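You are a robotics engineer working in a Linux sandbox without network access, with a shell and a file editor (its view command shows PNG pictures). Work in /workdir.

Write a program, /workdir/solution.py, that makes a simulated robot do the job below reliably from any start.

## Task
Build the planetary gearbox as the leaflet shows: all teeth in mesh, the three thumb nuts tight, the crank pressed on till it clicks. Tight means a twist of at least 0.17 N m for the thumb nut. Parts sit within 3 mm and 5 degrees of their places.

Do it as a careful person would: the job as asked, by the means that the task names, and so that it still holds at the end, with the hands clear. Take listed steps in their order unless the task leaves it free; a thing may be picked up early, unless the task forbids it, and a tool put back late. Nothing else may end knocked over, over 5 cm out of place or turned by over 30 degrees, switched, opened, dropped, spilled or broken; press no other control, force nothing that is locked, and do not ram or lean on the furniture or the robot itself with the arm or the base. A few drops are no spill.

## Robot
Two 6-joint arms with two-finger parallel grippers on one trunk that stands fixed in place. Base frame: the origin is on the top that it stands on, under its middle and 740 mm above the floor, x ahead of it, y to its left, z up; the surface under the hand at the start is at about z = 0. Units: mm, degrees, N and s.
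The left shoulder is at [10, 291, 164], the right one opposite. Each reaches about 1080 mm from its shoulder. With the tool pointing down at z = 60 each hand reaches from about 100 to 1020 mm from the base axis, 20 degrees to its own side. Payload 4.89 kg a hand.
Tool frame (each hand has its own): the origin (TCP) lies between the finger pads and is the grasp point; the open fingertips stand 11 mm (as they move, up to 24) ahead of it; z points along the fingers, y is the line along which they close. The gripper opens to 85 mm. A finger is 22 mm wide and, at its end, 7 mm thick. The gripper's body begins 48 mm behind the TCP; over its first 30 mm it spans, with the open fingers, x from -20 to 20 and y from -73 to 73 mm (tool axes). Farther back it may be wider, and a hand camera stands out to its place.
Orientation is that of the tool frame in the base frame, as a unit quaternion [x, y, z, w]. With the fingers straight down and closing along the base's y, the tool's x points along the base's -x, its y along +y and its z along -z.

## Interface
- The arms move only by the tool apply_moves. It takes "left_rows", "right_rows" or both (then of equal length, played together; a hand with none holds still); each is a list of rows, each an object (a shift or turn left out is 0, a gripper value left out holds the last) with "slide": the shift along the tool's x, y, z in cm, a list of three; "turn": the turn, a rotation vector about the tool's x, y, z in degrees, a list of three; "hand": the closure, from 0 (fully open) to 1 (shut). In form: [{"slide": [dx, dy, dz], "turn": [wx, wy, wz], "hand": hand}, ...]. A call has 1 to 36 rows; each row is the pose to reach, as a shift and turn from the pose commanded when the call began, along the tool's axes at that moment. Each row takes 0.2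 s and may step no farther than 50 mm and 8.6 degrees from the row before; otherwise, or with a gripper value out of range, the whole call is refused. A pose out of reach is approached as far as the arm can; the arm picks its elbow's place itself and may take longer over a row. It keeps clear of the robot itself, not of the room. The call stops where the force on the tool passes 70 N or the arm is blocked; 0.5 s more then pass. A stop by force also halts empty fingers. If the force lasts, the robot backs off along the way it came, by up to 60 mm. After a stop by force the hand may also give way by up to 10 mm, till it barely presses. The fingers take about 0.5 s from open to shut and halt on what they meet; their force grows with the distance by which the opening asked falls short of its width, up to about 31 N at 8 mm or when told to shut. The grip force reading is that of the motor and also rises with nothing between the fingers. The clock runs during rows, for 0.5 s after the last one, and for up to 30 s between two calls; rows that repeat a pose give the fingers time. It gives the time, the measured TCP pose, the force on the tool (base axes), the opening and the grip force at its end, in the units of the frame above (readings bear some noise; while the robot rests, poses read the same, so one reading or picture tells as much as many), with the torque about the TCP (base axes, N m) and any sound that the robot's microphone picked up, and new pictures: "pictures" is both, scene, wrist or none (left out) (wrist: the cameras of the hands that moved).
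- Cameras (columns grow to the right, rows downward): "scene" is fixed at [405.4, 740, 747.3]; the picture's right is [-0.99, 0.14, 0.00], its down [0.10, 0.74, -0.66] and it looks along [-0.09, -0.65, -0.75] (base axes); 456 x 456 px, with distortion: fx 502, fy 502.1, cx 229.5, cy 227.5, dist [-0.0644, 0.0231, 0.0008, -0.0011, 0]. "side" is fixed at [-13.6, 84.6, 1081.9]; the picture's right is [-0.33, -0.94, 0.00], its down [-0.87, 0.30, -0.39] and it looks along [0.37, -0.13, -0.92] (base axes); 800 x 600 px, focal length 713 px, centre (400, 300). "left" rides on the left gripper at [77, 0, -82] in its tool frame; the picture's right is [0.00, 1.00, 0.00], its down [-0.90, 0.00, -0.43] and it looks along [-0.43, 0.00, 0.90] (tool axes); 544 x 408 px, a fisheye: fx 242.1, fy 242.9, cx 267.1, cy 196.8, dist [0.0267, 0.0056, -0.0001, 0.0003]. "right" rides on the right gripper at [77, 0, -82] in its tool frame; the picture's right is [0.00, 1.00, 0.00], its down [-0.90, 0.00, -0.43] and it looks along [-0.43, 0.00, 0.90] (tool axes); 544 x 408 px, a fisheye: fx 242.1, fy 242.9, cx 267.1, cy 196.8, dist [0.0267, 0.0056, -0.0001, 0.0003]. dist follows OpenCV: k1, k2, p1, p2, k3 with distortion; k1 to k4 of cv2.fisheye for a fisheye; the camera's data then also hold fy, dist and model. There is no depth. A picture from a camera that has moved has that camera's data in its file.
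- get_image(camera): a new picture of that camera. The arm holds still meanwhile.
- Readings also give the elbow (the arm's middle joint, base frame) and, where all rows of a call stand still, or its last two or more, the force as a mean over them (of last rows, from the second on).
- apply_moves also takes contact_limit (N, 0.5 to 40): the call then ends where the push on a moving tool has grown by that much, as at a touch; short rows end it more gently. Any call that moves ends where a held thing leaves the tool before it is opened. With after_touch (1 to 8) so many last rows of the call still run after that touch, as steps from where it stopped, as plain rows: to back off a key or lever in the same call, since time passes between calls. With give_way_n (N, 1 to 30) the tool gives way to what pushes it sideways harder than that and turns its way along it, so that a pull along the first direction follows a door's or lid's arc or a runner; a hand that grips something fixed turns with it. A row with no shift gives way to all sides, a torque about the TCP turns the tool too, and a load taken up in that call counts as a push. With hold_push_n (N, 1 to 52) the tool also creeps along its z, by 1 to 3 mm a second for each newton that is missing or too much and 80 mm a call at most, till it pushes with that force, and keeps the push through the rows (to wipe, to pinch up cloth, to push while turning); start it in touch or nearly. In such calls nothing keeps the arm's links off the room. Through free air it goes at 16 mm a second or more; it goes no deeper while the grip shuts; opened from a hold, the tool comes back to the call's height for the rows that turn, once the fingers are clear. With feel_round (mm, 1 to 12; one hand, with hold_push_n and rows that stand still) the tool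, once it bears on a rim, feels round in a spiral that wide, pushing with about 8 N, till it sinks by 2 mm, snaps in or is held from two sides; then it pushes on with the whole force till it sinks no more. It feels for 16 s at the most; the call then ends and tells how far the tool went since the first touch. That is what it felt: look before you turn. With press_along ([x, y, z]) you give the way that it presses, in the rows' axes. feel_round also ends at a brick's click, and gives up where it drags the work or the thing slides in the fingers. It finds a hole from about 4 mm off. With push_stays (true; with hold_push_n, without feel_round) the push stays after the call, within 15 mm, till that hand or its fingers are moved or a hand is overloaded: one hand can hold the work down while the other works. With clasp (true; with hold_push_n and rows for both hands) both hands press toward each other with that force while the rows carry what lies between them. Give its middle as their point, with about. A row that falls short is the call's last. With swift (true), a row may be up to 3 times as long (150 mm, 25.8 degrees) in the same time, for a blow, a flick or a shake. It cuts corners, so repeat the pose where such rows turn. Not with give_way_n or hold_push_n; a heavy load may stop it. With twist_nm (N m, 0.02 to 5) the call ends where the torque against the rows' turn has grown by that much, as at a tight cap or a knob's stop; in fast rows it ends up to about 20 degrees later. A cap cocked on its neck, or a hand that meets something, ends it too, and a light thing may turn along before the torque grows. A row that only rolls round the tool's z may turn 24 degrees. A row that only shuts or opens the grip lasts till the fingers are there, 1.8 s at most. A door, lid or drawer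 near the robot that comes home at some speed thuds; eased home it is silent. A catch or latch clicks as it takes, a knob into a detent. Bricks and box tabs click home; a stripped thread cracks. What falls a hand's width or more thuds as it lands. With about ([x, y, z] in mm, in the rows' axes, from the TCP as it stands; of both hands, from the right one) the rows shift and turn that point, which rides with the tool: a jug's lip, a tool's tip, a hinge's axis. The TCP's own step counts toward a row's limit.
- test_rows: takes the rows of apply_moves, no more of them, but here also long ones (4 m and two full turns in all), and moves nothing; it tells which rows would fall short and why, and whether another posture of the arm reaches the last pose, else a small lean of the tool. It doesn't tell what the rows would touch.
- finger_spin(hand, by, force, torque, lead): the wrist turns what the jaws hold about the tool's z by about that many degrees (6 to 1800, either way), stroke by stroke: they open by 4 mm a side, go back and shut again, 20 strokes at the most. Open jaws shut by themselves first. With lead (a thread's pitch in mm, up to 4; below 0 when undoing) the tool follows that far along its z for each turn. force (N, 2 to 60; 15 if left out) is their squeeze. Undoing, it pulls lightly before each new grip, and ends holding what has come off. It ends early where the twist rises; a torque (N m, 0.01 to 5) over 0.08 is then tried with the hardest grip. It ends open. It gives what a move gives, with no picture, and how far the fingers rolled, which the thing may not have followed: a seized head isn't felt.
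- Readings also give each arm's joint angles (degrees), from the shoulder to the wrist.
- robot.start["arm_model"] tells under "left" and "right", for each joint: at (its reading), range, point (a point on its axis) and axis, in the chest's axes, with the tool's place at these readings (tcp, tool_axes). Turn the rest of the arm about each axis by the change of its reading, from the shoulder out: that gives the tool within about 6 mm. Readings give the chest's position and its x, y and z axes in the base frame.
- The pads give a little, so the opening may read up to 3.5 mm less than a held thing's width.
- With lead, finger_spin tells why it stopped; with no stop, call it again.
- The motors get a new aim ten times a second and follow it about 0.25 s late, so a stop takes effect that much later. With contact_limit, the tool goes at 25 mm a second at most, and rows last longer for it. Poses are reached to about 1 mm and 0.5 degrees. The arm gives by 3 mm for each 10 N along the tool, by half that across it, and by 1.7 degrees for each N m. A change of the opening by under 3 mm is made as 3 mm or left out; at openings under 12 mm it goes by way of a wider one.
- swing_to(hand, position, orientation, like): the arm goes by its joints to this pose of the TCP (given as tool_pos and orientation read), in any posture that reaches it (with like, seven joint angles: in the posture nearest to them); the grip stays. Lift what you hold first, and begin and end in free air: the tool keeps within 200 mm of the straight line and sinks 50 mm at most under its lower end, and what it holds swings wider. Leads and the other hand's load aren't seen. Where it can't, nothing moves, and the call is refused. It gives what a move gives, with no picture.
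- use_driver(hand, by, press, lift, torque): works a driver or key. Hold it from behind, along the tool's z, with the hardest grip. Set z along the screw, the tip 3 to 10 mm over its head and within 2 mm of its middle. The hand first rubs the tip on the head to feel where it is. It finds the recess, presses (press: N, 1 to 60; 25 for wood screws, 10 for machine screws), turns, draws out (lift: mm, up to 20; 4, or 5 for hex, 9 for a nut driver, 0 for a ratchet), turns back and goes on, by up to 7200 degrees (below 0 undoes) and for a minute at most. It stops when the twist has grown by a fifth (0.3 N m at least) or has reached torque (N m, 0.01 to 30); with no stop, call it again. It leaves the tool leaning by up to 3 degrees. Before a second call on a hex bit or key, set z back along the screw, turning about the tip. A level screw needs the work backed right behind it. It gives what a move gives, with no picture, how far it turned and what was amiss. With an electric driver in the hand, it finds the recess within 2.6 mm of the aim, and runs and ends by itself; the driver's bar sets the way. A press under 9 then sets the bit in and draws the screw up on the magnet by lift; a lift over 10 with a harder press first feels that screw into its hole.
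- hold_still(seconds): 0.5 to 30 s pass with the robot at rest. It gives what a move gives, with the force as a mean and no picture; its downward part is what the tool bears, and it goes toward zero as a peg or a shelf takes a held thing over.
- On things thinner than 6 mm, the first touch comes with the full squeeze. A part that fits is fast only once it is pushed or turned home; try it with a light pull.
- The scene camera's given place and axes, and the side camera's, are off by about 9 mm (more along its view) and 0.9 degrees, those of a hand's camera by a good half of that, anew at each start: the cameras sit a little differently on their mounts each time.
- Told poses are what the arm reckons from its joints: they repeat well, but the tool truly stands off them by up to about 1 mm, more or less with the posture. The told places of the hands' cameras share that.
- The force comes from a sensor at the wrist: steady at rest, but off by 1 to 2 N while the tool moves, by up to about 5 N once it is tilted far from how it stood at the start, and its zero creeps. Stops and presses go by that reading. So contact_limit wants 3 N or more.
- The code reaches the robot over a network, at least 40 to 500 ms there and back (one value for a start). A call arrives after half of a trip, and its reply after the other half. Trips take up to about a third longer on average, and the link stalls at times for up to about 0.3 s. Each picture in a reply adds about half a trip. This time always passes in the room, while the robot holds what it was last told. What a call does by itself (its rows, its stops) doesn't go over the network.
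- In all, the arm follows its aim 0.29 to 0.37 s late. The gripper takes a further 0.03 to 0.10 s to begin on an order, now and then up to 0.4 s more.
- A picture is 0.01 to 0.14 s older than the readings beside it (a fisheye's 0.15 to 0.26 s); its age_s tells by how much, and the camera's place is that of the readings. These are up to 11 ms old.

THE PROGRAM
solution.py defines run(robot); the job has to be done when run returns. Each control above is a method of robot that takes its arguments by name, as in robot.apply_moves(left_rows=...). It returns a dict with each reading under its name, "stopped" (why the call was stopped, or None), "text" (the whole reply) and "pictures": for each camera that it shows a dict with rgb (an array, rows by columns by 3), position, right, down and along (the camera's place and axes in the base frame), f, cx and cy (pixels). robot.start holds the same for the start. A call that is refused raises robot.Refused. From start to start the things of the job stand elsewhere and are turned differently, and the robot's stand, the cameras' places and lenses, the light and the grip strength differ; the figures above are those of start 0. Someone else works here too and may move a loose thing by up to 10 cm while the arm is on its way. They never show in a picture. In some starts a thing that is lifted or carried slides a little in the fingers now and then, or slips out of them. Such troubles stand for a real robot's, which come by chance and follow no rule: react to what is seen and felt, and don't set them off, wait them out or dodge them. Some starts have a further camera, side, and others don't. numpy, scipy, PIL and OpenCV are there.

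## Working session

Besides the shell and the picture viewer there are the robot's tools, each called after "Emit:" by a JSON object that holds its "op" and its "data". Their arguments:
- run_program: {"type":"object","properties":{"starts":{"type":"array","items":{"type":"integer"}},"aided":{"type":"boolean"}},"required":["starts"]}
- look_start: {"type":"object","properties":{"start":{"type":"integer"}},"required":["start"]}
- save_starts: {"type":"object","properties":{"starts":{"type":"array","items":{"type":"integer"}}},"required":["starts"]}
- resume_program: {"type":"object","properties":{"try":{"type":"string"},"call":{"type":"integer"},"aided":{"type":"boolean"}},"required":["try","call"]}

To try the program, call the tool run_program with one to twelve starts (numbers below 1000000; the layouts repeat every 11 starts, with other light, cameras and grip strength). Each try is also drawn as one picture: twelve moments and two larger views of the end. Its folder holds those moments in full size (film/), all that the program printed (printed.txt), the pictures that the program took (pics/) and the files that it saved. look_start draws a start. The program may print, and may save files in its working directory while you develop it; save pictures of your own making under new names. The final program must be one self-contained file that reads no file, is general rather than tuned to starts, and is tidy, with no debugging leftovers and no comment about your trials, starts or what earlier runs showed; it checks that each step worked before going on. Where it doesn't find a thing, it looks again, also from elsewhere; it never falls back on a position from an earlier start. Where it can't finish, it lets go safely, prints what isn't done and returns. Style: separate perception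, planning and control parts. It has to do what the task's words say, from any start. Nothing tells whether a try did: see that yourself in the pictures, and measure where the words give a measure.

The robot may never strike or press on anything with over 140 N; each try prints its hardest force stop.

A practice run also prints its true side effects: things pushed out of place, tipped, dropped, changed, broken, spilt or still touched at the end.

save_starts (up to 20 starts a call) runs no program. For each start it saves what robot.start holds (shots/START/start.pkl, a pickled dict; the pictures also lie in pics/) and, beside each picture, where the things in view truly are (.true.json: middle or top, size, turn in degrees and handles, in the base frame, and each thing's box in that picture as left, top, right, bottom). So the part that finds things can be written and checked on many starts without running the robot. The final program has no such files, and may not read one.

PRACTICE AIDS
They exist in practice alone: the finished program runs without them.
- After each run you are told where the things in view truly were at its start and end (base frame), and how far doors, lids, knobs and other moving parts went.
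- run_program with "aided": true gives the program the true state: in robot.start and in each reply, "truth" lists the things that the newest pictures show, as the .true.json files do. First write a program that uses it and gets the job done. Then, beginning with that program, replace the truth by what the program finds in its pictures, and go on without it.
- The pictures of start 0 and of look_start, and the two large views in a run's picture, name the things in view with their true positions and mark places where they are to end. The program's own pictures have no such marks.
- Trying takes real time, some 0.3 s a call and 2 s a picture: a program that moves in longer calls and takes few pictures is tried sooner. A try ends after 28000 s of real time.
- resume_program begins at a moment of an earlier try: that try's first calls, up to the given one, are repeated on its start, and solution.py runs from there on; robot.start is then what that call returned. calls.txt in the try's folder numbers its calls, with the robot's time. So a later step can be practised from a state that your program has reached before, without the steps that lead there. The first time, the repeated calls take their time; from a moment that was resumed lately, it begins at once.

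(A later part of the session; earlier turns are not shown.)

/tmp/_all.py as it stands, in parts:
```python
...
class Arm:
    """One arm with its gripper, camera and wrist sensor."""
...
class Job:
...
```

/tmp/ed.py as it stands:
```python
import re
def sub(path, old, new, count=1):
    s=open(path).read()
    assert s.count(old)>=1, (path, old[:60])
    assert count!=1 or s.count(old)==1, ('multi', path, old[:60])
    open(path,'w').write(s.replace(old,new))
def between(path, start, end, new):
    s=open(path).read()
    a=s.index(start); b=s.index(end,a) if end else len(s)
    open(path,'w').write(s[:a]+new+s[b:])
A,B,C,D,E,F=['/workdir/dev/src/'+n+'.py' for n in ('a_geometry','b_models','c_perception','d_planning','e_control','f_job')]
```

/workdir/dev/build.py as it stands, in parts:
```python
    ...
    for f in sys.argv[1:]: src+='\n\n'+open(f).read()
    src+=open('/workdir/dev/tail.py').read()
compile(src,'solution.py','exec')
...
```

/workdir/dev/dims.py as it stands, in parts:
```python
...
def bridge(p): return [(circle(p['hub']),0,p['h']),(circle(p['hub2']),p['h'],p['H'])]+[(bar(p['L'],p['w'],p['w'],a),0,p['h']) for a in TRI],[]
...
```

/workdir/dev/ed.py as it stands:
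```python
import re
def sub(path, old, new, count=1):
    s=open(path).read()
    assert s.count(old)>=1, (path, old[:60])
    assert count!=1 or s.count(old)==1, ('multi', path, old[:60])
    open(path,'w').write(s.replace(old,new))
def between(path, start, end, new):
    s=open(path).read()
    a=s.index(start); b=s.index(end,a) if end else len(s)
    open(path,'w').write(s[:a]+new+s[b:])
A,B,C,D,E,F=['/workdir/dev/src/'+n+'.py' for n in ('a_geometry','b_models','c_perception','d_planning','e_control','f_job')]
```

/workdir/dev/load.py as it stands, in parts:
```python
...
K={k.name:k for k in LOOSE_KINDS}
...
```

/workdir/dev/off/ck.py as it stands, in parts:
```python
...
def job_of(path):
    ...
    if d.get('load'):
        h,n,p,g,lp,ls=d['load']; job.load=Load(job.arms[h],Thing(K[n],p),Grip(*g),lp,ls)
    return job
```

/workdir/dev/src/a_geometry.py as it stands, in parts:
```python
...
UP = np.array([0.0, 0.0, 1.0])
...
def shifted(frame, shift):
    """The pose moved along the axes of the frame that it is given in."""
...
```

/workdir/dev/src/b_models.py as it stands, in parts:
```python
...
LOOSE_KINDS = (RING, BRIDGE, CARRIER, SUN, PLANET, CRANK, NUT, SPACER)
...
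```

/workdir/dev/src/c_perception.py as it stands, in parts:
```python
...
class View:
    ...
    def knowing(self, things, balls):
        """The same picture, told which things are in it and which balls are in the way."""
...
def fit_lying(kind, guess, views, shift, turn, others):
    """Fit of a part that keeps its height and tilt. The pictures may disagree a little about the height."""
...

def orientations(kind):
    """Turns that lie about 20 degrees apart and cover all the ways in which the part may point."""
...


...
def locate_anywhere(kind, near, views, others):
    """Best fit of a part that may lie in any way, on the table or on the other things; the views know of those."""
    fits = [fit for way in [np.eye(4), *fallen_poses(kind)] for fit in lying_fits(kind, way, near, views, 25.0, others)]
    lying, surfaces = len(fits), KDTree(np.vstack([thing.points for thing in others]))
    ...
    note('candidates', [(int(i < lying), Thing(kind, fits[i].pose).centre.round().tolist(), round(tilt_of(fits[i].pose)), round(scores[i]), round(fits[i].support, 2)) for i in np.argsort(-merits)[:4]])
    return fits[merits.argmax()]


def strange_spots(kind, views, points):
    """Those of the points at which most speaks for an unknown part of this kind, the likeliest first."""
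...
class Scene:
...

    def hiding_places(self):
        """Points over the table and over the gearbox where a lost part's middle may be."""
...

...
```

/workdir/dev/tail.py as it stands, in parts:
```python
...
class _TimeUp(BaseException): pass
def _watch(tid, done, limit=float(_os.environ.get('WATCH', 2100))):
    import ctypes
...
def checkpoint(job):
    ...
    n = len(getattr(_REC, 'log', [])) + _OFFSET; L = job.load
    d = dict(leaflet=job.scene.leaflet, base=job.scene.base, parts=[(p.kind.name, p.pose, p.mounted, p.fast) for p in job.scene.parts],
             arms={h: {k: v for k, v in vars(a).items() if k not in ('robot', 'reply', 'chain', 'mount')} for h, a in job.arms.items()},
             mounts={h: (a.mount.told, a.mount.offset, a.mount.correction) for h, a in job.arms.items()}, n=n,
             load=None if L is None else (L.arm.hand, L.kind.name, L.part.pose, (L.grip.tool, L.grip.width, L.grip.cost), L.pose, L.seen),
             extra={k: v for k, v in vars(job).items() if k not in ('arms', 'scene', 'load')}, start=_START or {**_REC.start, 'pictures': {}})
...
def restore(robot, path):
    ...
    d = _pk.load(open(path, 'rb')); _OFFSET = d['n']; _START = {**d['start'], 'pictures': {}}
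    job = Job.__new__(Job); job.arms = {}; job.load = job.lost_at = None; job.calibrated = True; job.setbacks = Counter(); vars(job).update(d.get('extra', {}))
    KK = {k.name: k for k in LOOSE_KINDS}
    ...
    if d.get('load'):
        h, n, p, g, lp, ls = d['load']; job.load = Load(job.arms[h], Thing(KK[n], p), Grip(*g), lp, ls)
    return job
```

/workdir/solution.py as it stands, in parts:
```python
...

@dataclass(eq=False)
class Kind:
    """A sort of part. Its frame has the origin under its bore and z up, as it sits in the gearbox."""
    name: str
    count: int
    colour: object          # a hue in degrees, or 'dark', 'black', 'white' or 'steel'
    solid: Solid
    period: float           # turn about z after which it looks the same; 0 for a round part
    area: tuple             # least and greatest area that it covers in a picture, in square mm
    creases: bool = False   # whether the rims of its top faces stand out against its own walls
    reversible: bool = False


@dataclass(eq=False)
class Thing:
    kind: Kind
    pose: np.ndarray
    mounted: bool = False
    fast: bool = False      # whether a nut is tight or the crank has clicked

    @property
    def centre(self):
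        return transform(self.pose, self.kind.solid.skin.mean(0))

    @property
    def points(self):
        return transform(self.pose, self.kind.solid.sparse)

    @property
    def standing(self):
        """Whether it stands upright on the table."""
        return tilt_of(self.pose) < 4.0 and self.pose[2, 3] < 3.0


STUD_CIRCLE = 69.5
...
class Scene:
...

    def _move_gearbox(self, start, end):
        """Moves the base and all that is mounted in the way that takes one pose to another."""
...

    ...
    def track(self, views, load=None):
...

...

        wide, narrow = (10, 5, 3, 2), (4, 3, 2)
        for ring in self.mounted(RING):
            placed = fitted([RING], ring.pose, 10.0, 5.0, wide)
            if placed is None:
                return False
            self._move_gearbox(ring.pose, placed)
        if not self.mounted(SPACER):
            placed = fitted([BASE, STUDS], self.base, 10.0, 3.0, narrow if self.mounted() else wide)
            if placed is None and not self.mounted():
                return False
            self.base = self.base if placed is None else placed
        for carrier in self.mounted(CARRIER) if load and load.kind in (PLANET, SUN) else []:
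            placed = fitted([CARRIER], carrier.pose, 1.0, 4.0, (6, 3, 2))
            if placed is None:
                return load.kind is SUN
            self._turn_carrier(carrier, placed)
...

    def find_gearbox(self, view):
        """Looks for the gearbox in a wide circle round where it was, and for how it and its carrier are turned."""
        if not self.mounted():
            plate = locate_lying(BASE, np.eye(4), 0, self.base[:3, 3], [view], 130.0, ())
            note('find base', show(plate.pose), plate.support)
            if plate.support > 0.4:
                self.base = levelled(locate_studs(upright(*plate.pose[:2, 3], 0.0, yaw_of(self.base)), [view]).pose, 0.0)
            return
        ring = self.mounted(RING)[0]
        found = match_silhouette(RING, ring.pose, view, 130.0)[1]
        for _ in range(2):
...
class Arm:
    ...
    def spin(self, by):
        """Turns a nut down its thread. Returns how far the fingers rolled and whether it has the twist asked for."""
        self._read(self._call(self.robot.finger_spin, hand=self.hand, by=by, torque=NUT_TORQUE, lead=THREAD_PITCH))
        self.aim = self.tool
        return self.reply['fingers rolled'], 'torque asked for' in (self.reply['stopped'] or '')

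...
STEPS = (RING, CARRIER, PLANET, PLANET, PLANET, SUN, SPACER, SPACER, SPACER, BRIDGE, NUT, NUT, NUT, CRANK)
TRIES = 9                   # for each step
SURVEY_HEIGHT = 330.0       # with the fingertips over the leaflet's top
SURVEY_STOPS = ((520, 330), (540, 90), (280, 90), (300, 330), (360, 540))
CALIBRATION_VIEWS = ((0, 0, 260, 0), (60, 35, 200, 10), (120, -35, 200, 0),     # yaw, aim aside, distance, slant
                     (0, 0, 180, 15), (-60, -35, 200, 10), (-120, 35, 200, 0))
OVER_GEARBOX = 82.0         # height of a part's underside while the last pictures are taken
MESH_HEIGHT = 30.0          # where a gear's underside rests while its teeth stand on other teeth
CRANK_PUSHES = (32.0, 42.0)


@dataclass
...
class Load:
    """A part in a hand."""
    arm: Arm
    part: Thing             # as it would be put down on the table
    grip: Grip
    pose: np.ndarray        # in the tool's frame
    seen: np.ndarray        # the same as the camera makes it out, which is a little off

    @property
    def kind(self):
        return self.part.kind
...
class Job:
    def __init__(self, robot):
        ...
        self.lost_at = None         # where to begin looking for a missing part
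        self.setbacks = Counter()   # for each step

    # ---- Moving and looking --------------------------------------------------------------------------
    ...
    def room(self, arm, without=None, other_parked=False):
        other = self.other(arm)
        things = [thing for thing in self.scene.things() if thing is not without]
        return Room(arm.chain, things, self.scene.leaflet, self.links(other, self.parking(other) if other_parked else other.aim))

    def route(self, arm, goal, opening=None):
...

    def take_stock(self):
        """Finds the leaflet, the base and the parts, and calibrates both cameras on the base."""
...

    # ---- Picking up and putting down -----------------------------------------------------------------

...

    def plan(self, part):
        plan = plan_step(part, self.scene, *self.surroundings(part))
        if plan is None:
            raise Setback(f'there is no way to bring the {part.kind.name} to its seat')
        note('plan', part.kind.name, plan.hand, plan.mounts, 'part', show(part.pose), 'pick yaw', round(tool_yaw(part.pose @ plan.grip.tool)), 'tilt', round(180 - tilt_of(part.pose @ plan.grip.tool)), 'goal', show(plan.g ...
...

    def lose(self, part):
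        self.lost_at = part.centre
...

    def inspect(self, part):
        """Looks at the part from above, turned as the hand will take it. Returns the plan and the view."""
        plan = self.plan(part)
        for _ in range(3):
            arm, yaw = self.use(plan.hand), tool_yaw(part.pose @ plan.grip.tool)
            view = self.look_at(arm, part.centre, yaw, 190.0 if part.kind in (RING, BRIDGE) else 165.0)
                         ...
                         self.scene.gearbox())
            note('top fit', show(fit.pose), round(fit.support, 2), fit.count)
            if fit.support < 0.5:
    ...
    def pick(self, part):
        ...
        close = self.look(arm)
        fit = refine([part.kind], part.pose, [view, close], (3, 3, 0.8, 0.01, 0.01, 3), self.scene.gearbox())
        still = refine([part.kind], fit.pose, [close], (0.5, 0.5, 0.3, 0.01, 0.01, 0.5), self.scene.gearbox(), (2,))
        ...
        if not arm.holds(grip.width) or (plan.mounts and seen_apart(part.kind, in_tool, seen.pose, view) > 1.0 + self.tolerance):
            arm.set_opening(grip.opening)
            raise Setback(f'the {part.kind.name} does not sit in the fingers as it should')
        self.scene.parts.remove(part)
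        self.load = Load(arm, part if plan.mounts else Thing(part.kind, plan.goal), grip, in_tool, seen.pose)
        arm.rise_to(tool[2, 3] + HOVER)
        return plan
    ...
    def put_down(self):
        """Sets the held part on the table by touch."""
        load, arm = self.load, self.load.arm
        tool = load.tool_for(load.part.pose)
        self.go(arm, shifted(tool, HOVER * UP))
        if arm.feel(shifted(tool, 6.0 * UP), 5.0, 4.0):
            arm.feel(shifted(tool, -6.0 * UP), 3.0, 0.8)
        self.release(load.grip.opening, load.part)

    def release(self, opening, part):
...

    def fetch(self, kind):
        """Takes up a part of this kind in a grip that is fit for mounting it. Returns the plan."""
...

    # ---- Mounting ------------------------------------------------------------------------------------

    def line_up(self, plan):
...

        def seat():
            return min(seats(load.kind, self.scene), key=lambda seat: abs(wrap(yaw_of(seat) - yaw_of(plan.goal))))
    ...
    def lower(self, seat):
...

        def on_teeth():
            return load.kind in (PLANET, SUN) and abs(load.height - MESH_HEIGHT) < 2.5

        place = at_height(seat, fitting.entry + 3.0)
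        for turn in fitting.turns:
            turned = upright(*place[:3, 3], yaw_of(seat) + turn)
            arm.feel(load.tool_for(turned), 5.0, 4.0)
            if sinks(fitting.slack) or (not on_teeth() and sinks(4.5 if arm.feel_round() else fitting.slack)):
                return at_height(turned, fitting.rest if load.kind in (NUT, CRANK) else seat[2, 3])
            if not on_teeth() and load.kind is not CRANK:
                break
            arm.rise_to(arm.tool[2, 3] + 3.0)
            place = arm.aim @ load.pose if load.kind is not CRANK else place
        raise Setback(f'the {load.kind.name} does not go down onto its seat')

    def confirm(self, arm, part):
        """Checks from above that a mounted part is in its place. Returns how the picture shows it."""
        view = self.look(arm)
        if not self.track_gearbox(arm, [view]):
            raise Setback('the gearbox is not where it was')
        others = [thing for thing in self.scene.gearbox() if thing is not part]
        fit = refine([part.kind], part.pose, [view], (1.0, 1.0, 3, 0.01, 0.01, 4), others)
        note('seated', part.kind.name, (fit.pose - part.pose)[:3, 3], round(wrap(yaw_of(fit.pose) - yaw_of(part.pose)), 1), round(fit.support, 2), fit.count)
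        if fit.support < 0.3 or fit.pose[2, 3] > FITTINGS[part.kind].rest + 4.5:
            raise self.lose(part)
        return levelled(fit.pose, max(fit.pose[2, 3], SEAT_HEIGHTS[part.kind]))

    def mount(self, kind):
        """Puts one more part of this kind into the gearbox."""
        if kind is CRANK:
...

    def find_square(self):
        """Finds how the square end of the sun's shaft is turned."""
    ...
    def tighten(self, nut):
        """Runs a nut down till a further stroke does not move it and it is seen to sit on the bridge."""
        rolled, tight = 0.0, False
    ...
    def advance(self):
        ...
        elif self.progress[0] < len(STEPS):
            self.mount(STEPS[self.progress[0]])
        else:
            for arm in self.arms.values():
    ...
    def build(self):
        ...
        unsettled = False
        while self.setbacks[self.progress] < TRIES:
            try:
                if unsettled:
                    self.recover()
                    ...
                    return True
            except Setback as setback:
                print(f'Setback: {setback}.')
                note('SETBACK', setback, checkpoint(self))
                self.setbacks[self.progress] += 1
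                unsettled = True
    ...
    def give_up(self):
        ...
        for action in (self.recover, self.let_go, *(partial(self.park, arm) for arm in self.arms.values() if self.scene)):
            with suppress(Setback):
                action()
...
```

```bash
cd /workdir && nproc && free -g | head -2 && cat > /tmp/edit1.py <<'EOF'
exec(open('/workdir/dev/ed.py').read())

# ---------------- perception
sub(C, '''    """Best fit of a part that may lie in any way, on the table or on the other things; the views know of those."""''',
 '''    """Best fit of a part that may lie in any way, on the table or on the other things; the views know of those.
    None if no such part is there."""''')
sub(C, '''    return fits[merits.argmax()]
''', '''    best = merits.argmax()
    return fits[best] if fits[best].support > 0.4 and scores[best] > 0.5 * kind.area[0] else None
''')
sub(C, '''    def _move_gearbox(self, start, end):''', '''    def without(self, part):
        return [thing for thing in self.things() if thing is not part]

    def _move_gearbox(self, start, end):''')
between(C, '''        wide, narrow = (10, 5, 3, 2), (4, 3, 2)''', '''        for carrier in self.mounted(CARRIER) if load''', '''        wide, narrow = (10, 5, 3, 2), (4, 3, 2)
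        if not self.mounted():
            placed = fitted([BASE, STUDS], self.base, 10.0, 0.01, wide)
            if placed is None or flat_distance(placed[:3, 3], self.base[:3, 3]) > 3.0:
                return False
            self.base = placed
        for ring in self.mounted(RING):
            placed = fitted([RING], ring.pose, 10.0, 5.0, wide)
            if placed is None:
                return False
            self._move_gearbox(ring.pose, placed)
            if not self.mounted(SPACER):        # the studs have a little play in the ring
                placed = fitted([BASE, STUDS], at_height(ring.pose, 0.0), 0.3, 0.1, narrow)
                self.base = at_height(ring.pose, 0.0) if placed is None else placed
''')
between(C, '''        if not self.mounted():
            plate = locate(BASE''', '''        ring = self.mounted(RING)[0]
        found = match''', '''        if not self.mounted():
            plate = locate(BASE, self.base[:3, 3], [view], 130.0)
            note('find base', show(plate.pose), plate.support)
            if plate.support > 0.4:
                self.base = upright(*plate.pose[:2, 3], 0.0, yaw_of(self.base))
            return
''')
sub(C, '''    def hiding_places(self):''', '''    def known_to(self, views):
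        """The views, told of all the things whose places are known."""
        return [view.knowing(self.things(), self.leaflet) for view in views]

    def hiding_places(self):''')

# ---------------- control
sub(E, '''        """Turns a nut down its thread. Returns how far the fingers rolled and whether it has the twist asked for."""''',
       '''        """Turns a nut down its thread. Returns whether it has the twist asked for."""''')
sub(E, '''        return self.reply['fingers rolled'], 'torque asked for' in''', '''        return 'torque asked for' in''')

# ---------------- job
sub(F, '''TRIES = 9                   # for each step
''', '''MOST_SETBACKS, MOST_ROUNDS = 9, 30      # for each step
''')
between(F, 'CALIBRATION_VIEWS =', 'OVER_GEARBOX', '''BASE_VIEWS = ((0, 0, 260, 0), (60, 35, 200, 10), (120, -35, 200, 0),        # yaw, aim aside, distance, slant
              (0, 0, 180, 15), (-60, -35, 200, 10), (-120, 35, 200, 0))
''')
between(F, '''@dataclass
class Fitting''', '''@dataclass(eq=False)
class Load''', '''@dataclass
class Fitting:
    """How a part goes down onto its seat."""
    entry: float                    # height of its underside where it first meets the gearbox
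    rest: float                     # and where it comes to rest
    slack: float = 2.0              # how much higher it may seem to be then
    tries: tuple = ((0, 0, 0),)     # shifts in x and y and turns, for one try after the other
    centred: bool = True            # whether the hand is over its middle, so that it stays level when pushed


GEAR_TRIES = tuple((0, 0, turn) for turn in (0.0, 5.0, -5.0, 10.0, -10.0, 15.0))
POST_TRIES = ((0, 0, 0), (1.3, 0, 0), (-1.3, 0, 0), (0, 1.3, 0), (0, -1.3, 0))
STUD_TRIES = ((0, 0, 0), (0, 0, 1.2), (0, 0, -1.2))
FITTINGS = {
    RING: Fitting(58.0, 10.0, tries=STUD_TRIES + POST_TRIES[1:], centred=False),
    CARRIER: Fitting(40.0, 10.0, tries=POST_TRIES, centred=False),
    PLANET: Fitting(38.0, 18.0, tries=GEAR_TRIES),
    SUN: Fitting(42.0, 18.0, tries=GEAR_TRIES),
    SPACER: Fitting(58.0, 30.0),
    BRIDGE: Fitting(69.0, 45.0, tries=STUD_TRIES),
    NUT: Fitting(58.0, 55.6, slack=1.0),
    CRANK: Fitting(70.0, 61.0, tries=((0, 0, 0), (0, 0, TOOTH_PITCH), (0, 0, -TOOTH_PITCH))),
}


def is_seated(part, scene):
    """Whether a part sits where the next one of its kind belongs."""
    seat = nearest_seat(part.kind, scene, part.pose)
    return (flat_distance(seat[:3, 3], part.pose[:3, 3]) < 2.5 and tilt_of(part.pose) < 5.0
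            and abs(part.pose[2, 3] - seat[2, 3]) < FITTINGS[part.kind].rest - seat[2, 3] + 2.5
            and (part.kind.period == 0 or abs(wrap(yaw_of(seat) - yaw_of(part.pose))) < 8.0))


''')
sub(F, '''        self.setbacks = Counter()   # for each step
''', '''        self.rounds, self.setbacks = Counter(), Counter()       # for each step
''')
sub(F, '''        other = self.other(arm)
        things = [thing for thing in self.scene.things() if thing is not without]
        return Room(arm.chain, things, self.scene.leaflet, self.links(other, self.parking(other) if other_parked else other.aim))
''', '''        other = self.other(arm)
        return Room(arm.chain, self.scene.without(without), self.scene.leaflet,
                    self.links(other, self.parking(other) if other_parked else other.aim))
''')
between(F, '''    def take_stock(self):''', '''    # ---- Picking up and putting down''', '''    def look_round(self, place, distance):
        """Pictures of a place from above and from two sides."""
        arm = self.arm_near(place)
        yaw = tool_yaw(arm.aim)
        return [self.look_at(arm, place, yaw + turn, distance, slant) for turn, slant in ((0, 5), (90, 28), (-90, 28))]

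    def look_round_base(self, arm):
        return [self.look_at(arm, self.scene.base[:3, 3] + aside * heading(yaw + 90.0), yaw, distance, slant)
                for yaw, aside, distance, slant in BASE_VIEWS]

    def take_stock(self):
        """Finds the leaflet, the base and the parts, and calibrates both cameras on the base."""
        views = self.survey()
        self.scene = Scene(locate_leaflet(views).pose)
        found = self.scene.find(BASE, views)
        if not found:
            raise Setback('the base is nowhere to be seen')
        self.scene.base = upright(*found[0][0].place[:2])
        for hand in HANDS:
            arm = self.use(hand)
            close = self.look_round_base(arm)
            align(arm.mount, close)
            plate = calibrate(arm.mount, close, self.scene.base)
            studs = locate_studs(plate.pose, close)
            note('calib', hand, arm.mount.told[:3, 3], arm.mount.offset, plate.support, arm.mount.correction[:3, 3], turn_of(arm.mount.correction), show(studs.pose), studs.support)
            if min(plate.support, studs.support) < 0.55:
                arm.mount.correction = np.eye(4)
                raise Setback(f'the {hand} camera could not be calibrated on the base')
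            self.scene.base = at_height(studs.pose, 0.0)
        self.scene.leaflet = leaflet_balls(locate_leaflet(views).pose)
        self.scene.update(views, doubtful=False)
        self.calibrated = True

    def find_gearbox(self, arm):
        self.scene.find_gearbox(self.look_at(arm, self.scene.base[:3, 3], tool_yaw(arm.aim), 280.0))

    def track_gearbox(self, arm, views):
        """Returns whether the views show the gearbox where it was; if they do not, looks for it from higher up."""
        if self.scene.track(views, self.load):
            return True
        if not self.scene.mounted():
            raise Setback('the base is not where it was')
        self.find_gearbox(arm)
        return False

    def measure_base(self):
        """Finds the bare base and its studs anew."""
        arm = self.arm_near(self.scene.base[:3, 3])
        self.find_gearbox(arm)
        studs = locate_studs(self.scene.base, self.look_round_base(arm), self.scene.parts)
        note('measured base', show(studs.pose), studs.support)
        if studs.support > 0.5:
            self.scene.base = at_height(studs.pose, 0.0)

    def examine(self, kind, place):
        """Makes out how a part lies that may have fallen over, and notes it if it is there."""
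        views = self.look_round(place, 165.0 + kind.solid.radius / 3)
        if flat_distance(place, self.scene.base[:3, 3]) < 110.0:
            self.scene.track(views)
        fit = locate_anywhere(kind, place, self.scene.known_to(views), self.scene.things())
        note('examined', kind.name, place, fit and (show(fit.pose), round(fit.support, 2), fit.count))
        if fit is None:
            return
        part = Thing(kind, fit.pose)
        if is_seated(part, self.scene):
            part = Thing(kind, levelled(fit.pose, max(fit.pose[2, 3], SEAT_HEIGHTS[kind])), mounted=True)
        self.scene.parts.append(part)

    def search(self, kind):
        """Looks for a missing part: round where it was lost, round the gearbox, and then all over the table."""
        places, self.lost_at = [self.scene.base[:3, 3], None], None if self.lost_at is None else self.lost_at * (1, 1, 0)
        if self.lost_at is not None and flat_distance(self.lost_at, places[0]) > 60.0:
            places.insert(0, self.lost_at)
        self.lost_at = None
        for place in places:
            views = self.survey() if place is None else self.look_round(place, 270.0)
            if place is not None and flat_distance(place, self.scene.base[:3, 3]) < 110.0:
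                self.scene.track(views)
            self.scene.update(views)
            spots = strange_spots(kind, self.scene.known_to(views), self.scene.hiding_places())
            while self.scene.missing(kind) > 0 and (spot := next(spots, None)) is not None:
                self.examine(kind, spot)
            if self.scene.missing(kind) <= 0:
                return
        raise Setback(f'a {kind.name} is nowhere to be seen')

''')
between(F, '''    def plan(self, part):''', '''        note('plan\'''', '''    def plan(self, part):
        plan = plan_step(part, self.scene, *self.surroundings(part))
        if plan is None:
            part.doubtful = True
            raise Setback(f'there is no way to bring the {part.kind.name} to its seat')
''')
between(F, '''            ways = usual_poses(part.kind)''', '''            note('top fit\'''', '''            fit = locate_again(part, view, self.scene.without(part))
''')
between(F, '''        fit = refine([part.kind], part.pose, [view, close]''', '''        note('both fit\'''', '''        others = self.scene.without(part)
        fit = refine([part.kind], part.pose, [view, close], (3, 3, 0.8, 0.01, 0.01, 3), others)
        still = refine([part.kind], fit.pose, [close], (0.5, 0.5, 0.3, 0.01, 0.01, 0.5), others, (2,))
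''')
sub(F, '''        part.pose = at_height(fit.pose, 0.0) if tilt_of(fit.pose) < 10.0 else fit.pose
''', '''        part.pose = at_height(fit.pose, part.pose[2, 3])
''')
sub(F, '''        seen = locate_in_hand(part.kind, in_tool, view, self.scene.gearbox())
''', '''        seen = locate_in_hand(part.kind, in_tool, view, others)
''')
sub(F, '''            arm.set_opening(grip.opening)
            raise Setback(f'the {part.kind.name} does not sit''', '''            arm.set_opening(grip.opening)
            part.doubtful = True
            raise Setback(f'the {part.kind.name} does not sit''')
sub(F, '''        self.load = Load(arm, part if plan.mounts else Thing(part.kind, plan.goal), grip, in_tool, seen.pose)
''', '''        self.load = Load(arm, part.kind, grip, in_tool, seen.pose, part.pose if plan.mounts else plan.goal)
''')
between(F, '''    arm: Arm
    part: Thing ''', '''    @property
    def points(self):''', '''    arm: Arm
    kind: Kind
    grip: Grip
    pose: np.ndarray        # in the tool's frame
    seen: np.ndarray        # the same as the camera makes it out, which is a little off
    place: np.ndarray       # the pose in which it can be put down on the table

''')
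sub(F, '''        tool = load.tool_for(load.part.pose)
''', '''        tool = load.tool_for(load.place)
''')
sub(F, '''        self.release(load.grip.opening, load.part)
''', '''        self.release(load.grip.width + 12.0, Thing(load.kind, load.place, doubtful=True))
''')
between(F, '''    def fetch(self, kind):''', '''    # ---- Mounting''', '')
between(F, '''        def seat():''', '''        for _ in range(3):
            sight''', '''        seat = partial(nearest_seat, load.kind, self.scene, plan.goal)
''')
sub(F, '''        load, arm = self.load, self.load.arm

        seat = partial''', '''        load, arm = self.load, self.load.arm
        seat = partial''')
between(F, '''        def on_teeth():''', '''    def confirm(self''', '''        def on_teeth():
            return load.kind in (PLANET, SUN) and abs(load.height - MESH_HEIGHT) < 2.5

        def on_rim():
            return not on_teeth() and (fitting.centred or load.height < fitting.entry - 1.2)

        place = at_height(seat, fitting.entry + 3.0)
        for x, y, turn in fitting.tries:
            tried = upright(*(place[:3, 3] + (x, y, 0.0)), yaw_of(seat) + turn)
            arm.feel(load.tool_for(tried), 5.0, 4.0)
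            if sinks(fitting.slack) or (on_rim() and sinks(4.5 if arm.feel_round() else fitting.slack)):
                return at_height(tried, fitting.rest)
            if on_teeth():
                self.lift(load.height + 3.0)
                place = arm.aim @ load.pose
                continue
            self.lift(fitting.entry + 3.0)
            if load.kind in (PLANET, SUN):
                break
        raise Setback(f'the {load.kind.name} does not go down onto its seat')

    def lift(self, height):
        """Sets the held part level, so that it does not jam, and draws it up till its underside is this high."""
        load, arm = self.load, self.load.arm
        here = arm.aim @ load.pose
        level, raised = (load.tool_for(levelled(here, z)) for z in (here[2, 3], height))
        arm.travel(line(arm.aim, level, turn_step=2.0) + line(level, raised, 6.0))

''')
sub(F, '''        others = [thing for thing in self.scene.gearbox() if thing is not part]
        fit = refine([part.kind], part.pose, [view], (1.0, 1.0, 3, 0.01, 0.01, 4), others)
''', '''        fit = refine([part.kind], part.pose, [view], (1.0, 1.0, 3, 0.01, 0.01, 4), self.scene.without(part))
''')
between(F, '''    def mount(self, kind):''', '''    def find_square(self):''', '''    def mount(self, plan):
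        """Puts the held part into the gearbox."""
        arm = self.load.arm
        part = Thing(self.load.kind, self.lower(self.line_up(plan)), mounted=True)
        if part.kind is NUT:
            arm.spin(360.0)
        self.release(max(arm.opening, plan.grip.width + 7.0), part)
        self.confirm(arm, part)

    def work_on(self, kind):
        """Does the next thing that a part of this kind needs: finds it, sees how it lies, moves it or mounts it."""
        part = min(self.scene.loose(kind), key=lambda part: flat_distance(part.centre, self.scene.base[:3, 3]), default=None)
        if part is None or (self.lost_at is not None and self.scene.missing(kind) > 0):
            self.search(kind)
        elif part.doubtful:
            self.forget(part)
            self.examine(kind, part.centre)
        else:
            if kind is RING and self.setbacks[self.progress]:
                self.measure_base()
            if kind is CRANK:
                self.find_square()
            plan = self.pick(part)
            self.mount(plan) if plan.mounts else self.put_down()

''')
between(F, '''    def lose(self, part):''', '''    def inspect(self''', '''    def forget(self, part):
        self.lost_at = part.centre
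        if part in self.scene.parts:
            self.scene.parts.remove(part)

    def lose(self, part):
        self.forget(part)
        return Setback(f'the {part.kind.name} is not where it was')

''')
between(F, '''        """Runs a nut down till a further''', '''            arm.set_opening(grip.opening)
            arm.rise_to(arm.aim[2, 3] + HOVER)
        raise Setback('the thumb nut does not get''', '''        """Runs a nut down till it has the twist asked for and is seen to sit on the bridge."""
        tight = False
        for _ in range(6):
            arm, grip = self.hover_over(nut)
            if tight and nut.pose[2, 3] < SEAT_HEIGHTS[NUT] + 2.0:
                nut.fast = True
                return
            if not arm.feel(nut.pose @ grip.tool, 6.0, 4.0):
                raise Setback('the fingers do not get round the thumb nut')
            tight = arm.spin(1080.0)
''')
sub(F, '''            self.mount(STEPS[self.progress[0]])
''', '''            self.work_on(STEPS[self.progress[0]])
''')
between(F, '''        while self.setbacks[self.progress] < TRIES:''', '''                if unsettled:''', '''        while self.setbacks[self.progress] < MOST_SETBACKS and self.rounds[self.progress] < MOST_ROUNDS:
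            self.rounds[self.progress] += 1
            try:
''')
sub(F, '''            except Setback as setback:
                print(f'Setback: {setback}.')
                note('SETBACK', setback, checkpoint(self))
''', '''            except TROUBLES as setback:
                print(f'Setback: {setback}.')
                note('SETBACK', setback, checkpoint(self), '' if isinstance(setback, Setback) else _tb.format_exc())
''')
sub(F, "with suppress(Setback):", "with suppress(*TROUBLES):")
sub(F, '''CRANK_PUSHES = (32.0, 42.0)
''', '''CRANK_PUSHES = (32.0, 42.0)
TROUBLES = (Setback, ValueError, cv2.error)     # the last two come of pictures in which a fit has nothing to go by
''')
sub(C, '''def orientations(kind):''', '''def locate_again(part, view, others):
    """Fit of a part that should lie about as its pose says."""
    fits = [] if part.standing else [fit_lying(part.kind, part.pose, [view], 3.0, 5.0, others)]
    if part.standing or part.kind is CRANK:
        fits.append(locate(part.kind, part.centre, [view], 15.0, others))
    return max(fits, key=lambda fit: fit.support)


def orientations(kind):''')
sub(F, '''        places, self.lost_at = [self.scene.base[:3, 3], None], None if self.lost_at is None else self.lost_at * (1, 1, 0)
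        if self.lost_at is not None and flat_distance(self.lost_at, places[0]) > 60.0:
            places.insert(0, self.lost_at)
''', '''        places = [self.scene.base[:3, 3], None]
        if self.lost_at is not None and flat_distance(self.lost_at, places[0]) > 60.0:
            places.insert(0, self.lost_at * (1, 1, 0))
''')
T='/workdir/dev/tail.py'
sub(T, "(p.kind.name, p.pose, p.mounted, p.fast)", "(p.kind.name, p.pose, p.mounted, p.fast, p.doubtful)")
sub(T, "(L.arm.hand, L.kind.name, L.part.pose, (L.grip.tool, L.grip.width, L.grip.cost), L.pose, L.seen)", "(L.arm.hand, L.kind.name, L.place, (L.grip.tool, L.grip.width, L.grip.cost, L.grip.play), L.pose, L.seen)")
sub(T, "Load(job.arms[h], Thing(KK[n], p), Grip(*g), lp, ls)", "Load(job.arms[h], KK[n], Grip(*g), lp, ls, p)")
sub(T, "job.setbacks = Counter();", "job.setbacks = Counter(); job.rounds = Counter();")
sub(T, "'WATCH', 2100", "'WATCH', 3900")
sub('/workdir/dev/off/ck.py', "Load(job.arms[h],Thing(K[n],p),Grip(*g),lp,ls)", "Load(job.arms[h],K[n],Grip(*g),lp,ls,p)")
EOF
python /tmp/edit1.py && python dev/build.py && python dev/off/names.py solution.py; cat dev/load.py | head -30
```

```text
2
               total        used        free      shared  buff/cache   available
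Mem:               3           0           3           0           0           3
2337 lines
undefined set()
unused ['restore']
unknown attrs set()
import glob,pickle,sys,time
_src=''.join(open(f).read() for f in sorted(glob.glob('/workdir/dev/src/*.py')))
open('/tmp/_all.py','w').write(_src)
exec(compile(_src,'/tmp/_all.py','exec'))
import vis
np.set_printoptions(suppress=True,precision=2,linewidth=170)
def overlay(view,things,size=300,pad=14,others=(),reach=2):
    es=[visible_edges(t,view,others,t.kind.creases) for t in things]
    uv=np.vstack([e[1] for e in es]); cr=np.concatenate([e[3] for e in es])
    if not len(uv): return np.zeros((10,10,3),np.uint8)
    lo=np.maximum(uv.min(0).astype(int)-pad,0); hi=uv.max(0).astype(int)+pad
    sc=size/max(hi-lo)
    rgb=np.clip(view.image*170*(0.6+0.4*view.free[...,None]),0,255).astype(np.uint8)
    im=cv2.resize(rgb[lo[1]:hi[1],lo[0]:hi[0]],None,fx=sc,fy=sc,interpolation=cv2.INTER_CUBIC)
    for p,c in zip((uv-lo+.5)*sc-.5,cr):
        x,y=np.round(p).astype(int)
        if 0<=y<im.shape[0] and 0<=x<im.shape[1]: im[max(y-1,0):y+1,max(x-1,0):x+1]=(255,0,255) if c else (0,255,0)
    return im
def show(T): return f'{T[:3,3].round(2)} yaw {yaw_of(T):.2f} tilt {tilt_of(T):.2f}'
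def unpack(r):
    r=dict(r)
    if r.get('pictures'): r['pictures']={k:{**p,'rgb':cv2.imdecode(p['rgb'],1)} for k,p in r['pictures'].items()}
    return r
def load_rec(name):
    s,log=pickle.load(open(glob.glob(f'/workdir/runs/{name}*/rec.pkl')[0] if '_' not in name else f'/workdir/runs/{name}/rec.pkl','rb')); return unpack(s),log
def tool_of(r,h):
    t=pose(r[h+'_tool_pos']); t[:3,:3]=Rotation.from_quat(r[h+'_orientation']).as_matrix(); return t
def ck_views(name,ck):
    d=pickle.load(open(ck,'rb')); M={h:Mount(*d['mounts'][h]) for h in HANDS}; s,log=load_rec(name); last=s; out={}
    for i,(n,kw,r) in enumerate(log,1):
```

```bash
cd /workdir && python - <<'EOF'
exec(open('/workdir/dev/ed.py').read())
sub(F, '''            tried = upright(*(place[:3, 3] + (x, y, 0.0)), yaw_of(seat) + turn)
            arm.feel(load.tool_for(tried), 5.0, 4.0)
''', '''            arm.feel(load.tool_for(upright(*(place[:3, 3] + (x, y, 0.0)), yaw_of(seat) + turn)), 5.0, 4.0)
''')
sub(F, "return at_height(tried, fitting.rest)", "return upright(*seat[:2, 3], fitting.rest, yaw_of(seat) + turn)")
EOF
(timeout 550 python dev/off/plan.py 0 1 2 3 4 5 > /tmp/p1.txt 2>&1 & timeout 550 python dev/off/plan.py 6 7 8 9 10 > /tmp/p2.txt 2>&1; wait); cat /tmp/p1.txt /tmp/p2.txt
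```

```text
0 ring:l plan:l(move 10>10 36mm 4.2s) plan:l plan:l plan:r plan:l sun :l spac:r(move 10>10 108mm 2.0s) spac:r spac:r(move 5>5 94mm 1.8s) spac:r spac:r bear:r thum:l thum:r thum:r(move 15>15 86mm 2.3s) thum:r cran:r(move 46>45 112mm 0.2s) cran:r
1 ring:l plan:l(move 10>10 38mm 3.5s) plan:l plan:l plan:l plan:l sun :l spac:l spac:r spac:r(move 10>10 164mm 1.7s) spac:r bear:r thum:l thum:r thum:r cran:r(move 45>45 15mm 0.2s) cran:r
2 ring:l plan:l plan:r plan:l plan:l(move 15>15 63mm 2.8s) plan:l sun :l spac:l spac:r spac:r(move 20>20 113mm 1.9s) spac:r bear:r thum:l thum:l thum:r(move 5>5 47mm 2.4s) thum:r cran:r(move 45>45 12mm 0.2s) cran:r
3 ring:l plan:l(move 10>10 108mm 3.5s) plan:l plan:l plan:l plan:l sun :l(move 10>10 31mm 3.5s) sun :l spac:r spac:r spac:r bear:r thum:r thum:r(move 10>10 40mm 3.2s) thum:r thum:r(move 10>10 70mm 2.1s) thum:r cran:r(move 45>45 94mm 0.2s) cran:r
4 ring:l plan:l(move 10>10 164mm 3.0s) plan:l plan:r plan:l plan:l sun :l(move 20>20 87mm 4.0s) sun :l spac:r spac:r spac:r bear:r thum:r thum:r(move 15>15 68mm 2.4s) thum:r thum:r(move 45>45 15mm 2.8s) thum:r(move 45>45 134mm 0.7s) thum:r cran:r(move 13>52 22mm 0.2s) cran:r(move 9>20 20mm 0.4s) cran:r
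5 ring:l plan:l plan:l plan:l plan:l(move 20>20 121mm 2.6s) plan:l sun :l spac:r spac:r(move 15>15 69mm 1.5s) spac:r spac:l bear:r thum:r thum:r thum:l cran:r(move 8>57 24mm 0.3s) cran:r(move 5>30 20mm 0.4s) cran:r
6 ring:l plan:l plan:l plan:l plan:l sun :l spac:r spac:r spac:r bear:r thum:r thum:r thum:r cran:r(move 9>9 16mm 0.7s) cran:r(move 45>45 64mm 0.2s) cran:r
7 ring:l plan:l plan:r plan:l plan:l sun :l(move 5>5 39mm 3.9s) sun :l spac:r(move 15>15 112mm 2.2s) spac:r spac:r spac:r(move 20>20 123mm 1.5s) spac:r bear:r thum:r thum:r thum:r(move 5>5 46mm 2.3s) thum:r cran:r(move 45>45 156mm 0.3s) cran:r
8 ring:l plan:l(move 15>15 273mm 4.0s) plan:l plan:l plan:l plan:l sun :l(move 5>5 35mm 4.7s) sun :l spac:r spac:l spac:l bear:r thum:r thum:r thum:r(move 45>45 15mm 3.3s) thum:r(move 0>0 7mm 3.6s) thum:r(move 0>0 7mm 3.0s) thum:r(move 0>0 7mm 2.9s) cran:r(move 45>45 28mm 0.1s) cran:r
9 ring:l plan:l plan:l plan:l(move 5>5 74mm 2.5s) plan:l plan:l sun :l(move 5>5 12mm 3.3s) sun :l spac:r spac:r spac:r(move 15>15 122mm 1.3s) spac:r bear:r thum:r thum:r thum:r(move 35>35 160mm 2.6s) thum:r cran:r(move 8>57 20mm 0.2s) cran:r(move 5>25 20mm 0.4s) cran:r
10 ring:l plan:l plan:r plan:l plan:l sun :l spac:l spac:r spac:r(move 25>25 129mm 1.5s) spac:r bear:r thum:r thum:r(move 10>10 74mm 3.4s) thum:r thum:r cran:r(move 29>29 67mm 4.4s) cran:r(move 14>14 22mm 0.6s) cran:r(move 45>45 140mm 0.4s) cran:r
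```

```bash
cd /workdir && python - <<'EOF'
import pickle, numpy as np
np.set_printoptions(suppress=True,precision=1)
for k in (0,4,8,10):
    lf,base,parts=pickle.load(open(f'/workdir/dev/off/scene{k}.pkl','rb'))
    print(k,[(n[:4],round(float(np.degrees(np.arccos(np.clip(p[2,2],-1,1)))),1),round(p[2,3],1)) for n,p in parts])
EOF
cat dev/off/survey.py; cat dev/lay.py | head -30
```

```text
0 [('ring', 0.0, np.float64(0.0)), ('bear', 0.0, np.float64(-0.3)), ('plan', 0.0, np.float64(0.0)), ('sun ', 0.0, np.float64(-0.0)), ('plan', 0.0, np.float64(0.0)), ('plan', 0.0, np.float64(0.0)), ('plan', 0.0, np.float64(-0.1)), ('cran', 90.0, np.float64(11.7)), ('thum', 0.0, np.float64(-0.0)), ('thum', 0.0, np.float64(-0.0)), ('thum', 0.0, np.float64(-0.0)), ('spac', 0.0, np.float64(-0.0)), ('spac', 0.0, np.float64(-0.0)), ('spac', 0.0, np.float64(-0.0))]
4 [('ring', 0.0, np.float64(-1.6)), ('bear', 0.0, np.float64(-0.3)), ('plan', 0.0, np.float64(-0.4)), ('sun ', 0.0, np.float64(-0.1)), ('plan', 0.0, np.float64(-0.0)), ('plan', 0.0, np.float64(-0.0)), ('plan', 0.0, np.float64(-0.1)), ('cran', 90.0, np.float64(11.7)), ('thum', 0.0, np.float64(-0.0)), ('thum', 0.0, np.float64(-0.0)), ('thum', 0.0, np.float64(-0.0)), ('spac', 0.0, np.float64(-0.0)), ('spac', 0.0, np.float64(-0.0)), ('spac', 0.0, np.float64(-0.0))]
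8 [('ring', 0.0, np.float64(-1.5)), ('bear', 0.0, np.float64(0.4)), ('plan', 0.0, np.float64(-0.3)), ('sun ', 0.0, np.float64(-0.0)), ('plan', 0.0, np.float64(0.0)), ('plan', 0.0, np.float64(-0.0)), ('plan', 0.0, np.float64(-0.1)), ('cran', 90.0, np.float64(11.9)), ('thum', 0.0, np.float64(0.0)), ('thum', 0.0, np.float64(0.0)), ('thum', 0.0, np.float64(0.0)), ('spac', 0.0, np.float64(-0.0)), ('spac', 0.0, np.float64(-0.0)), ('spac', 0.0, np.float64(0.0))]
10 [('ring', 0.0, np.float64(1.2)), ('bear', 0.0, np.float64(-0.2)), ('plan', 0.0, np.float64(0.1)), ('sun ', 0.0, np.float64(0.0)), ('plan', 0.0, np.float64(0.0)), ('plan', 0.0, np.float64(0.0)), ('plan', 0.0, np.float64(0.0)), ('cran', 90.0, np.float64(11.7)), ('thum', 0.0, np.float64(-0.0)), ('thum', 0.0, np.float64(-0.0)), ('thum', 0.0, np.float64(-0.0)), ('spac', 0.0, np.float64(-0.0)), ('spac', 0.0, np.float64(-0.0)), ('spac', 0.0, np.float64(-0.0))]
import sys; sys.path.insert(0,'/workdir/dev')
from load import *
from lay import truth
for k in LOOSE_KINDS:
    t0=time.time(); w=fallen_poses(k); print(k.name,[(x[2,:3].round(2).tolist(),round(x[2,3],1)) for x in w],round(time.time()-t0,2),len(k.solid.sparse))
for k in range(11):
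    V,M=rec_views(f'007_start{k}'); vs=[v for h,v in V.values()]; t0=time.time()
    sc=Scene(locate_leaflet(vs).pose)
    g=sc.find(BASE,vs); T=truth(k)
    sc.base=upright(*T[0]['centre'][:2],0,T[0]['yaw'])
    note=lambda *a:None
    import load; load.note=note
    sc.update(vs)
    print(k,len(g),len(sc.parts),round(time.time()-t0,1),[(p.kind.name[:7],round(tilt_of(p.pose))) for p in sc.parts if tilt_of(p.pose)>3],[ (p.kind.name,round(d)) for p in sc.parts for d in [min(flat_distance(p.centre,t['centre']) for t in T if t['name']==p.kind.name)] if d>10 and p.kind is not BRIDGE])
    pickle.dump((sc.leaflet,sc.base,[(p.kind.name,p.pose) for p in sc.parts]),open(f'/workdir/dev/off/scene{k}.pkl','wb'))
import json,glob,numpy as np,pickle
def truth(k): 
    f=sorted(glob.glob(f'/workdir/shots/{k}/pics/*.true.json'))[0]
    return json.load(open(f))['things']
if __name__=='__main__':
  import cv2
  ims=[]
  for k in range(11):
    im=np.full((340,560,3),255,np.uint8)
    def px(x,y): return int(280-y*.45),int(325-x*.45)
    for s in (1,-1):
        cv2.circle(im,px(60,420*s),int(75*.45),(0,0,0),1); cv2.circle(im,px(60,420*s),int(258*.45),(200,200,200),1)
    cv2.circle(im,px(0,0),20,(0,0,0),1)
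    s=pickle.load(open(f'shots/{k}/start.pkl','rb'))
    for h in('left','right'): cv2.drawMarker(im,px(*s[h+'_tool_pos'][:2]),(255,0,255),0,8)
    col={'gearbox base':(40,40,40),'ring gear':(128,128,0),'planet carrier':(160,40,110),'planet gear':(0,120,255),'sun gear':(0,220,220),'spacer':(0,0,0),'bearing bridge':(170,170,170),'thumb nut':(0,130,170),'crank':(0,0,255)}
    for t in truth(k):
        c=t['centre']
        if 'leaf' in t['name']:
            cv2.polylines(im,[np.array([px(*p) for p in cv2.boxPoints(((c[0],c[1]),(420,193),t['yaw']))])],True,(0,150,0),1)
        else: cv2.circle(im,px(*c[:2]),int(max(t['size'][:2])*.45/2),col[t['name']],2 if t['size'][0]>70 else -1)
    cv2.putText(im,str(k),(5,20),0,.7,(0,0,0),2); cv2.rectangle(im,(0,0),(559,339),(0,0,0),1)
    ims.append(im)
  ims.append(ims[0]*0)
  cv2.imwrite('dev/v/lay.png',np.vstack([np.hstack(ims[i:i+3]) for i in range(0,12,3)]))
```

```bash
cd /workdir && cat > dev/off/lay_job.py <<'EOF'
import sys; sys.path.insert(0,'/workdir/dev')
from load import *
import load
K={k.name:k for k in LOOSE_KINDS}
load.note=lambda *a:None
def lay_job(k, upto=0):
    s=pickle.load(open(f'/workdir/shots/{k}/start.pkl','rb'))
    job=Job.__new__(Job); job.load=job.lost_at=None; job.arms={}
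    for h in HANDS:
        a=job.arms[h]=Arm.__new__(Arm); a.hand=h; a.chain=Chain(s['arm_model'][h],np.array(s['chest position'])); a.aim=job.parking(a); a.opening=85; a.joints=a.chain.joints(a.aim)
    lf,base,parts=pickle.load(open(f'/workdir/dev/off/scene{k}.pkl','rb'))
    sc=job.scene=Scene(np.eye(4)); sc.leaflet=lf; sc.base=base; sc.parts=[Thing(K[n],at_height(p,0) if tilt_of(p)<10 else p if n=='crank' else upright(*p[:2,3])) for n,p in parts]
    for kind in STEPS[:upto]:
        part=min(sc.loose(kind), key=lambda part: flat_distance(part.centre, sc.base[:3, 3])); part.pose=seats(kind,sc)[0]; part.mounted=True
    return job
EOF
cat > /tmp/t.py <<'EOF'
import sys; sys.path.insert(0,'/workdir/dev/off')
from lay_job import *
job=lay_job(0,1); part=job.scene.loose(CARRIER)[0]; print(show(part.pose), part.standing)
rooms,tools=job.surroundings(part)
ch=seatings(CARRIER,seats(CARRIER,job.scene),rooms); print(len(ch))
for (h,g),goals in ch.items():
    pick=part.pose@g.tool; r=rooms[h]
    print(h,len(goals),round(tool_yaw(pick)),strain(r.chain,pick),[round(r.gap(shifted(pick,s*45*UP),g.opening),1) for s in (0,.2,.5,1)])
EOF
python /tmp/t.py; diff <(sed -n '/^def plan_mounting/,/^def moves/p' dev/src_v4/d_planning.py) <(sed -n '/^def plan_mounting/,/^def moves/p' dev/src/d_planning.py) | head -40; grep -n "def mounting_grips" -A6 dev/src_v4/d_planning.py
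```

```text
[265.13 387.76   0.  ] yaw 121.69 tilt 0.00 True
6
left 3 -208 inf [-inf, -inf, -inf, -inf]
left 3 -88 inf [-inf, -inf, -inf, np.float64(15.0)]
left 3 32 0.7109866418653595 [-inf, -inf, -inf, np.float64(15.0)]
right 3 -208 inf [-inf, -inf, -inf, -inf]
right 3 -88 inf [-inf, -inf, -inf, -inf]
right 3 32 inf [np.float64(2.2), np.float64(11.2), np.float64(15.0), np.float64(15.0)]
7c7
<         cost += abs(wrap(tool_yaw(pick) - tool_yaw(tools[hand]))) / 90.0
---
>         cost += abs(wrap(tool_yaw(pick) - tool_yaw(tools[hand]))) / 90.0 + flat_distance(pick[:3, 3], tools[hand][:3, 3]) / 400.0
9c9,10
<             costs = [strain(chain, goal @ grip.tool) + abs(wrap(yaw_of(goal) - yaw_of(start))) / 180.0 for goal in goals]
---
>             costs = [strain(chain, goal @ grip.tool) + abs(wrap(yaw_of(goal) - yaw_of(start))) / 180.0
>                      + flat_distance(goal[:3, 3], start[:3, 3]) / 50.0 for goal in goals]
15c16
< def moves(part, way, places, rooms, tools):
---
> def moves(part, ways, places, rooms, tools):
247:def mounting_grips(kind):
248-    return [grip_at(handle, yaw) for handle in HANDLES[kind] if handle.for_mounting for yaw in handle.yaws]
249-
250-
251-def moving_grips(part, way):
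252-    """Grips that fit the part and clear the table both as it lies and as it would lie in the given way."""
253-    own = balls_at(part.kind.solid.sparse, 0.0)
```

```bash
cd /workdir && sed -i "s#sorted(glob.glob('/workdir/dev/src/\*.py'))#sorted(glob.glob('/workdir/dev/'+__import__('os').environ.get('SRC','src')+'/*.py'))#" dev/load.py && (SRC=src_v4 timeout 550 python dev/off/plan.py 0 3 4 > /tmp/p1.txt 2>&1 & SRC=src_v4 timeout 550 python dev/off/plan.py 8 9 10 > /tmp/p2.txt 2>&1; wait); cat /tmp/p1.txt /tmp/p2.txt
```

```text
0 ring:l plan:l(move 10>10 36mm 1.4s) plan:l plan:l plan:r plan:l sun :l spac:r(move 10>10 108mm 0.9s) spac:r spac:r(move 5>5 94mm 0.9s) spac:r spac:r bear:r thum:l thum:r thum:r(move 15>15 86mm 1.9s) thum:r cran:r(move 16>16 24mm 0.5s) cran:r(move 45>45 115mm 0.3s) cran:r
3 ring:l plan:l(move 10>10 108mm 1.3s) plan:l plan:l plan:l plan:l sun :l(move 10>10 31mm 0.8s) sun :l spac:r spac:r spac:r bear:r thum:r thum:r(move 10>10 40mm 1.6s) thum:r thum:r(move 10>10 70mm 1.8s) thum:r cran:r(move 45>45 94mm 0.2s) cran:r
4 ring:l plan:l(move 10>10 164mm 1.2s) plan:l plan:r plan:l plan:l sun :l(move 25>25 87mm 1.7s) sun :l spac:r spac:r spac:r bear:r thum:r thum:r(move 10>10 68mm 1.5s) thum:r thum:r(move 20>20 126mm 1.4s) thum:r cran:r(move 6>6 23mm 0.4s) cran:r(move 45>45 29mm 0.2s) cran:r
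8 ring:l plan:l(move 10>10 273mm 1.3s) plan:l plan:l plan:l plan:l sun :l(move 5>5 35mm 1.0s) sun :l spac:r spac:l spac:r bear:r thum:r thum:r(move 5>5 48mm 1.2s) thum:l thum:r cran:r(move 45>45 28mm 0.2s) cran:r
9 ring:l plan:l plan:l plan:l(move 5>5 74mm 1.3s) plan:l plan:l sun :l(move 5>5 12mm 0.8s) sun :l spac:r spac:r spac:r(move 15>15 122mm 0.9s) spac:r bear:r thum:r thum:r thumb nut NOPLAN [ 181. -405.    8.] cran:r(move 6>6 17mm 0.5s) cran:r(move 45>45 20mm 0.2s) cran:r
10 ring:l plan:l plan:r plan:l plan:l sun :l spac:l spac:r spac:r(move 25>25 129mm 1.2s) spac:r bear:r thum:r thum:r(move 10>10 74mm 1.9s) thum:r thum:r cran:r(move 40>40 73mm 0.5s) NOROUTE3 cran:r(move 45>45 106mm 0.3s) cran:r
```

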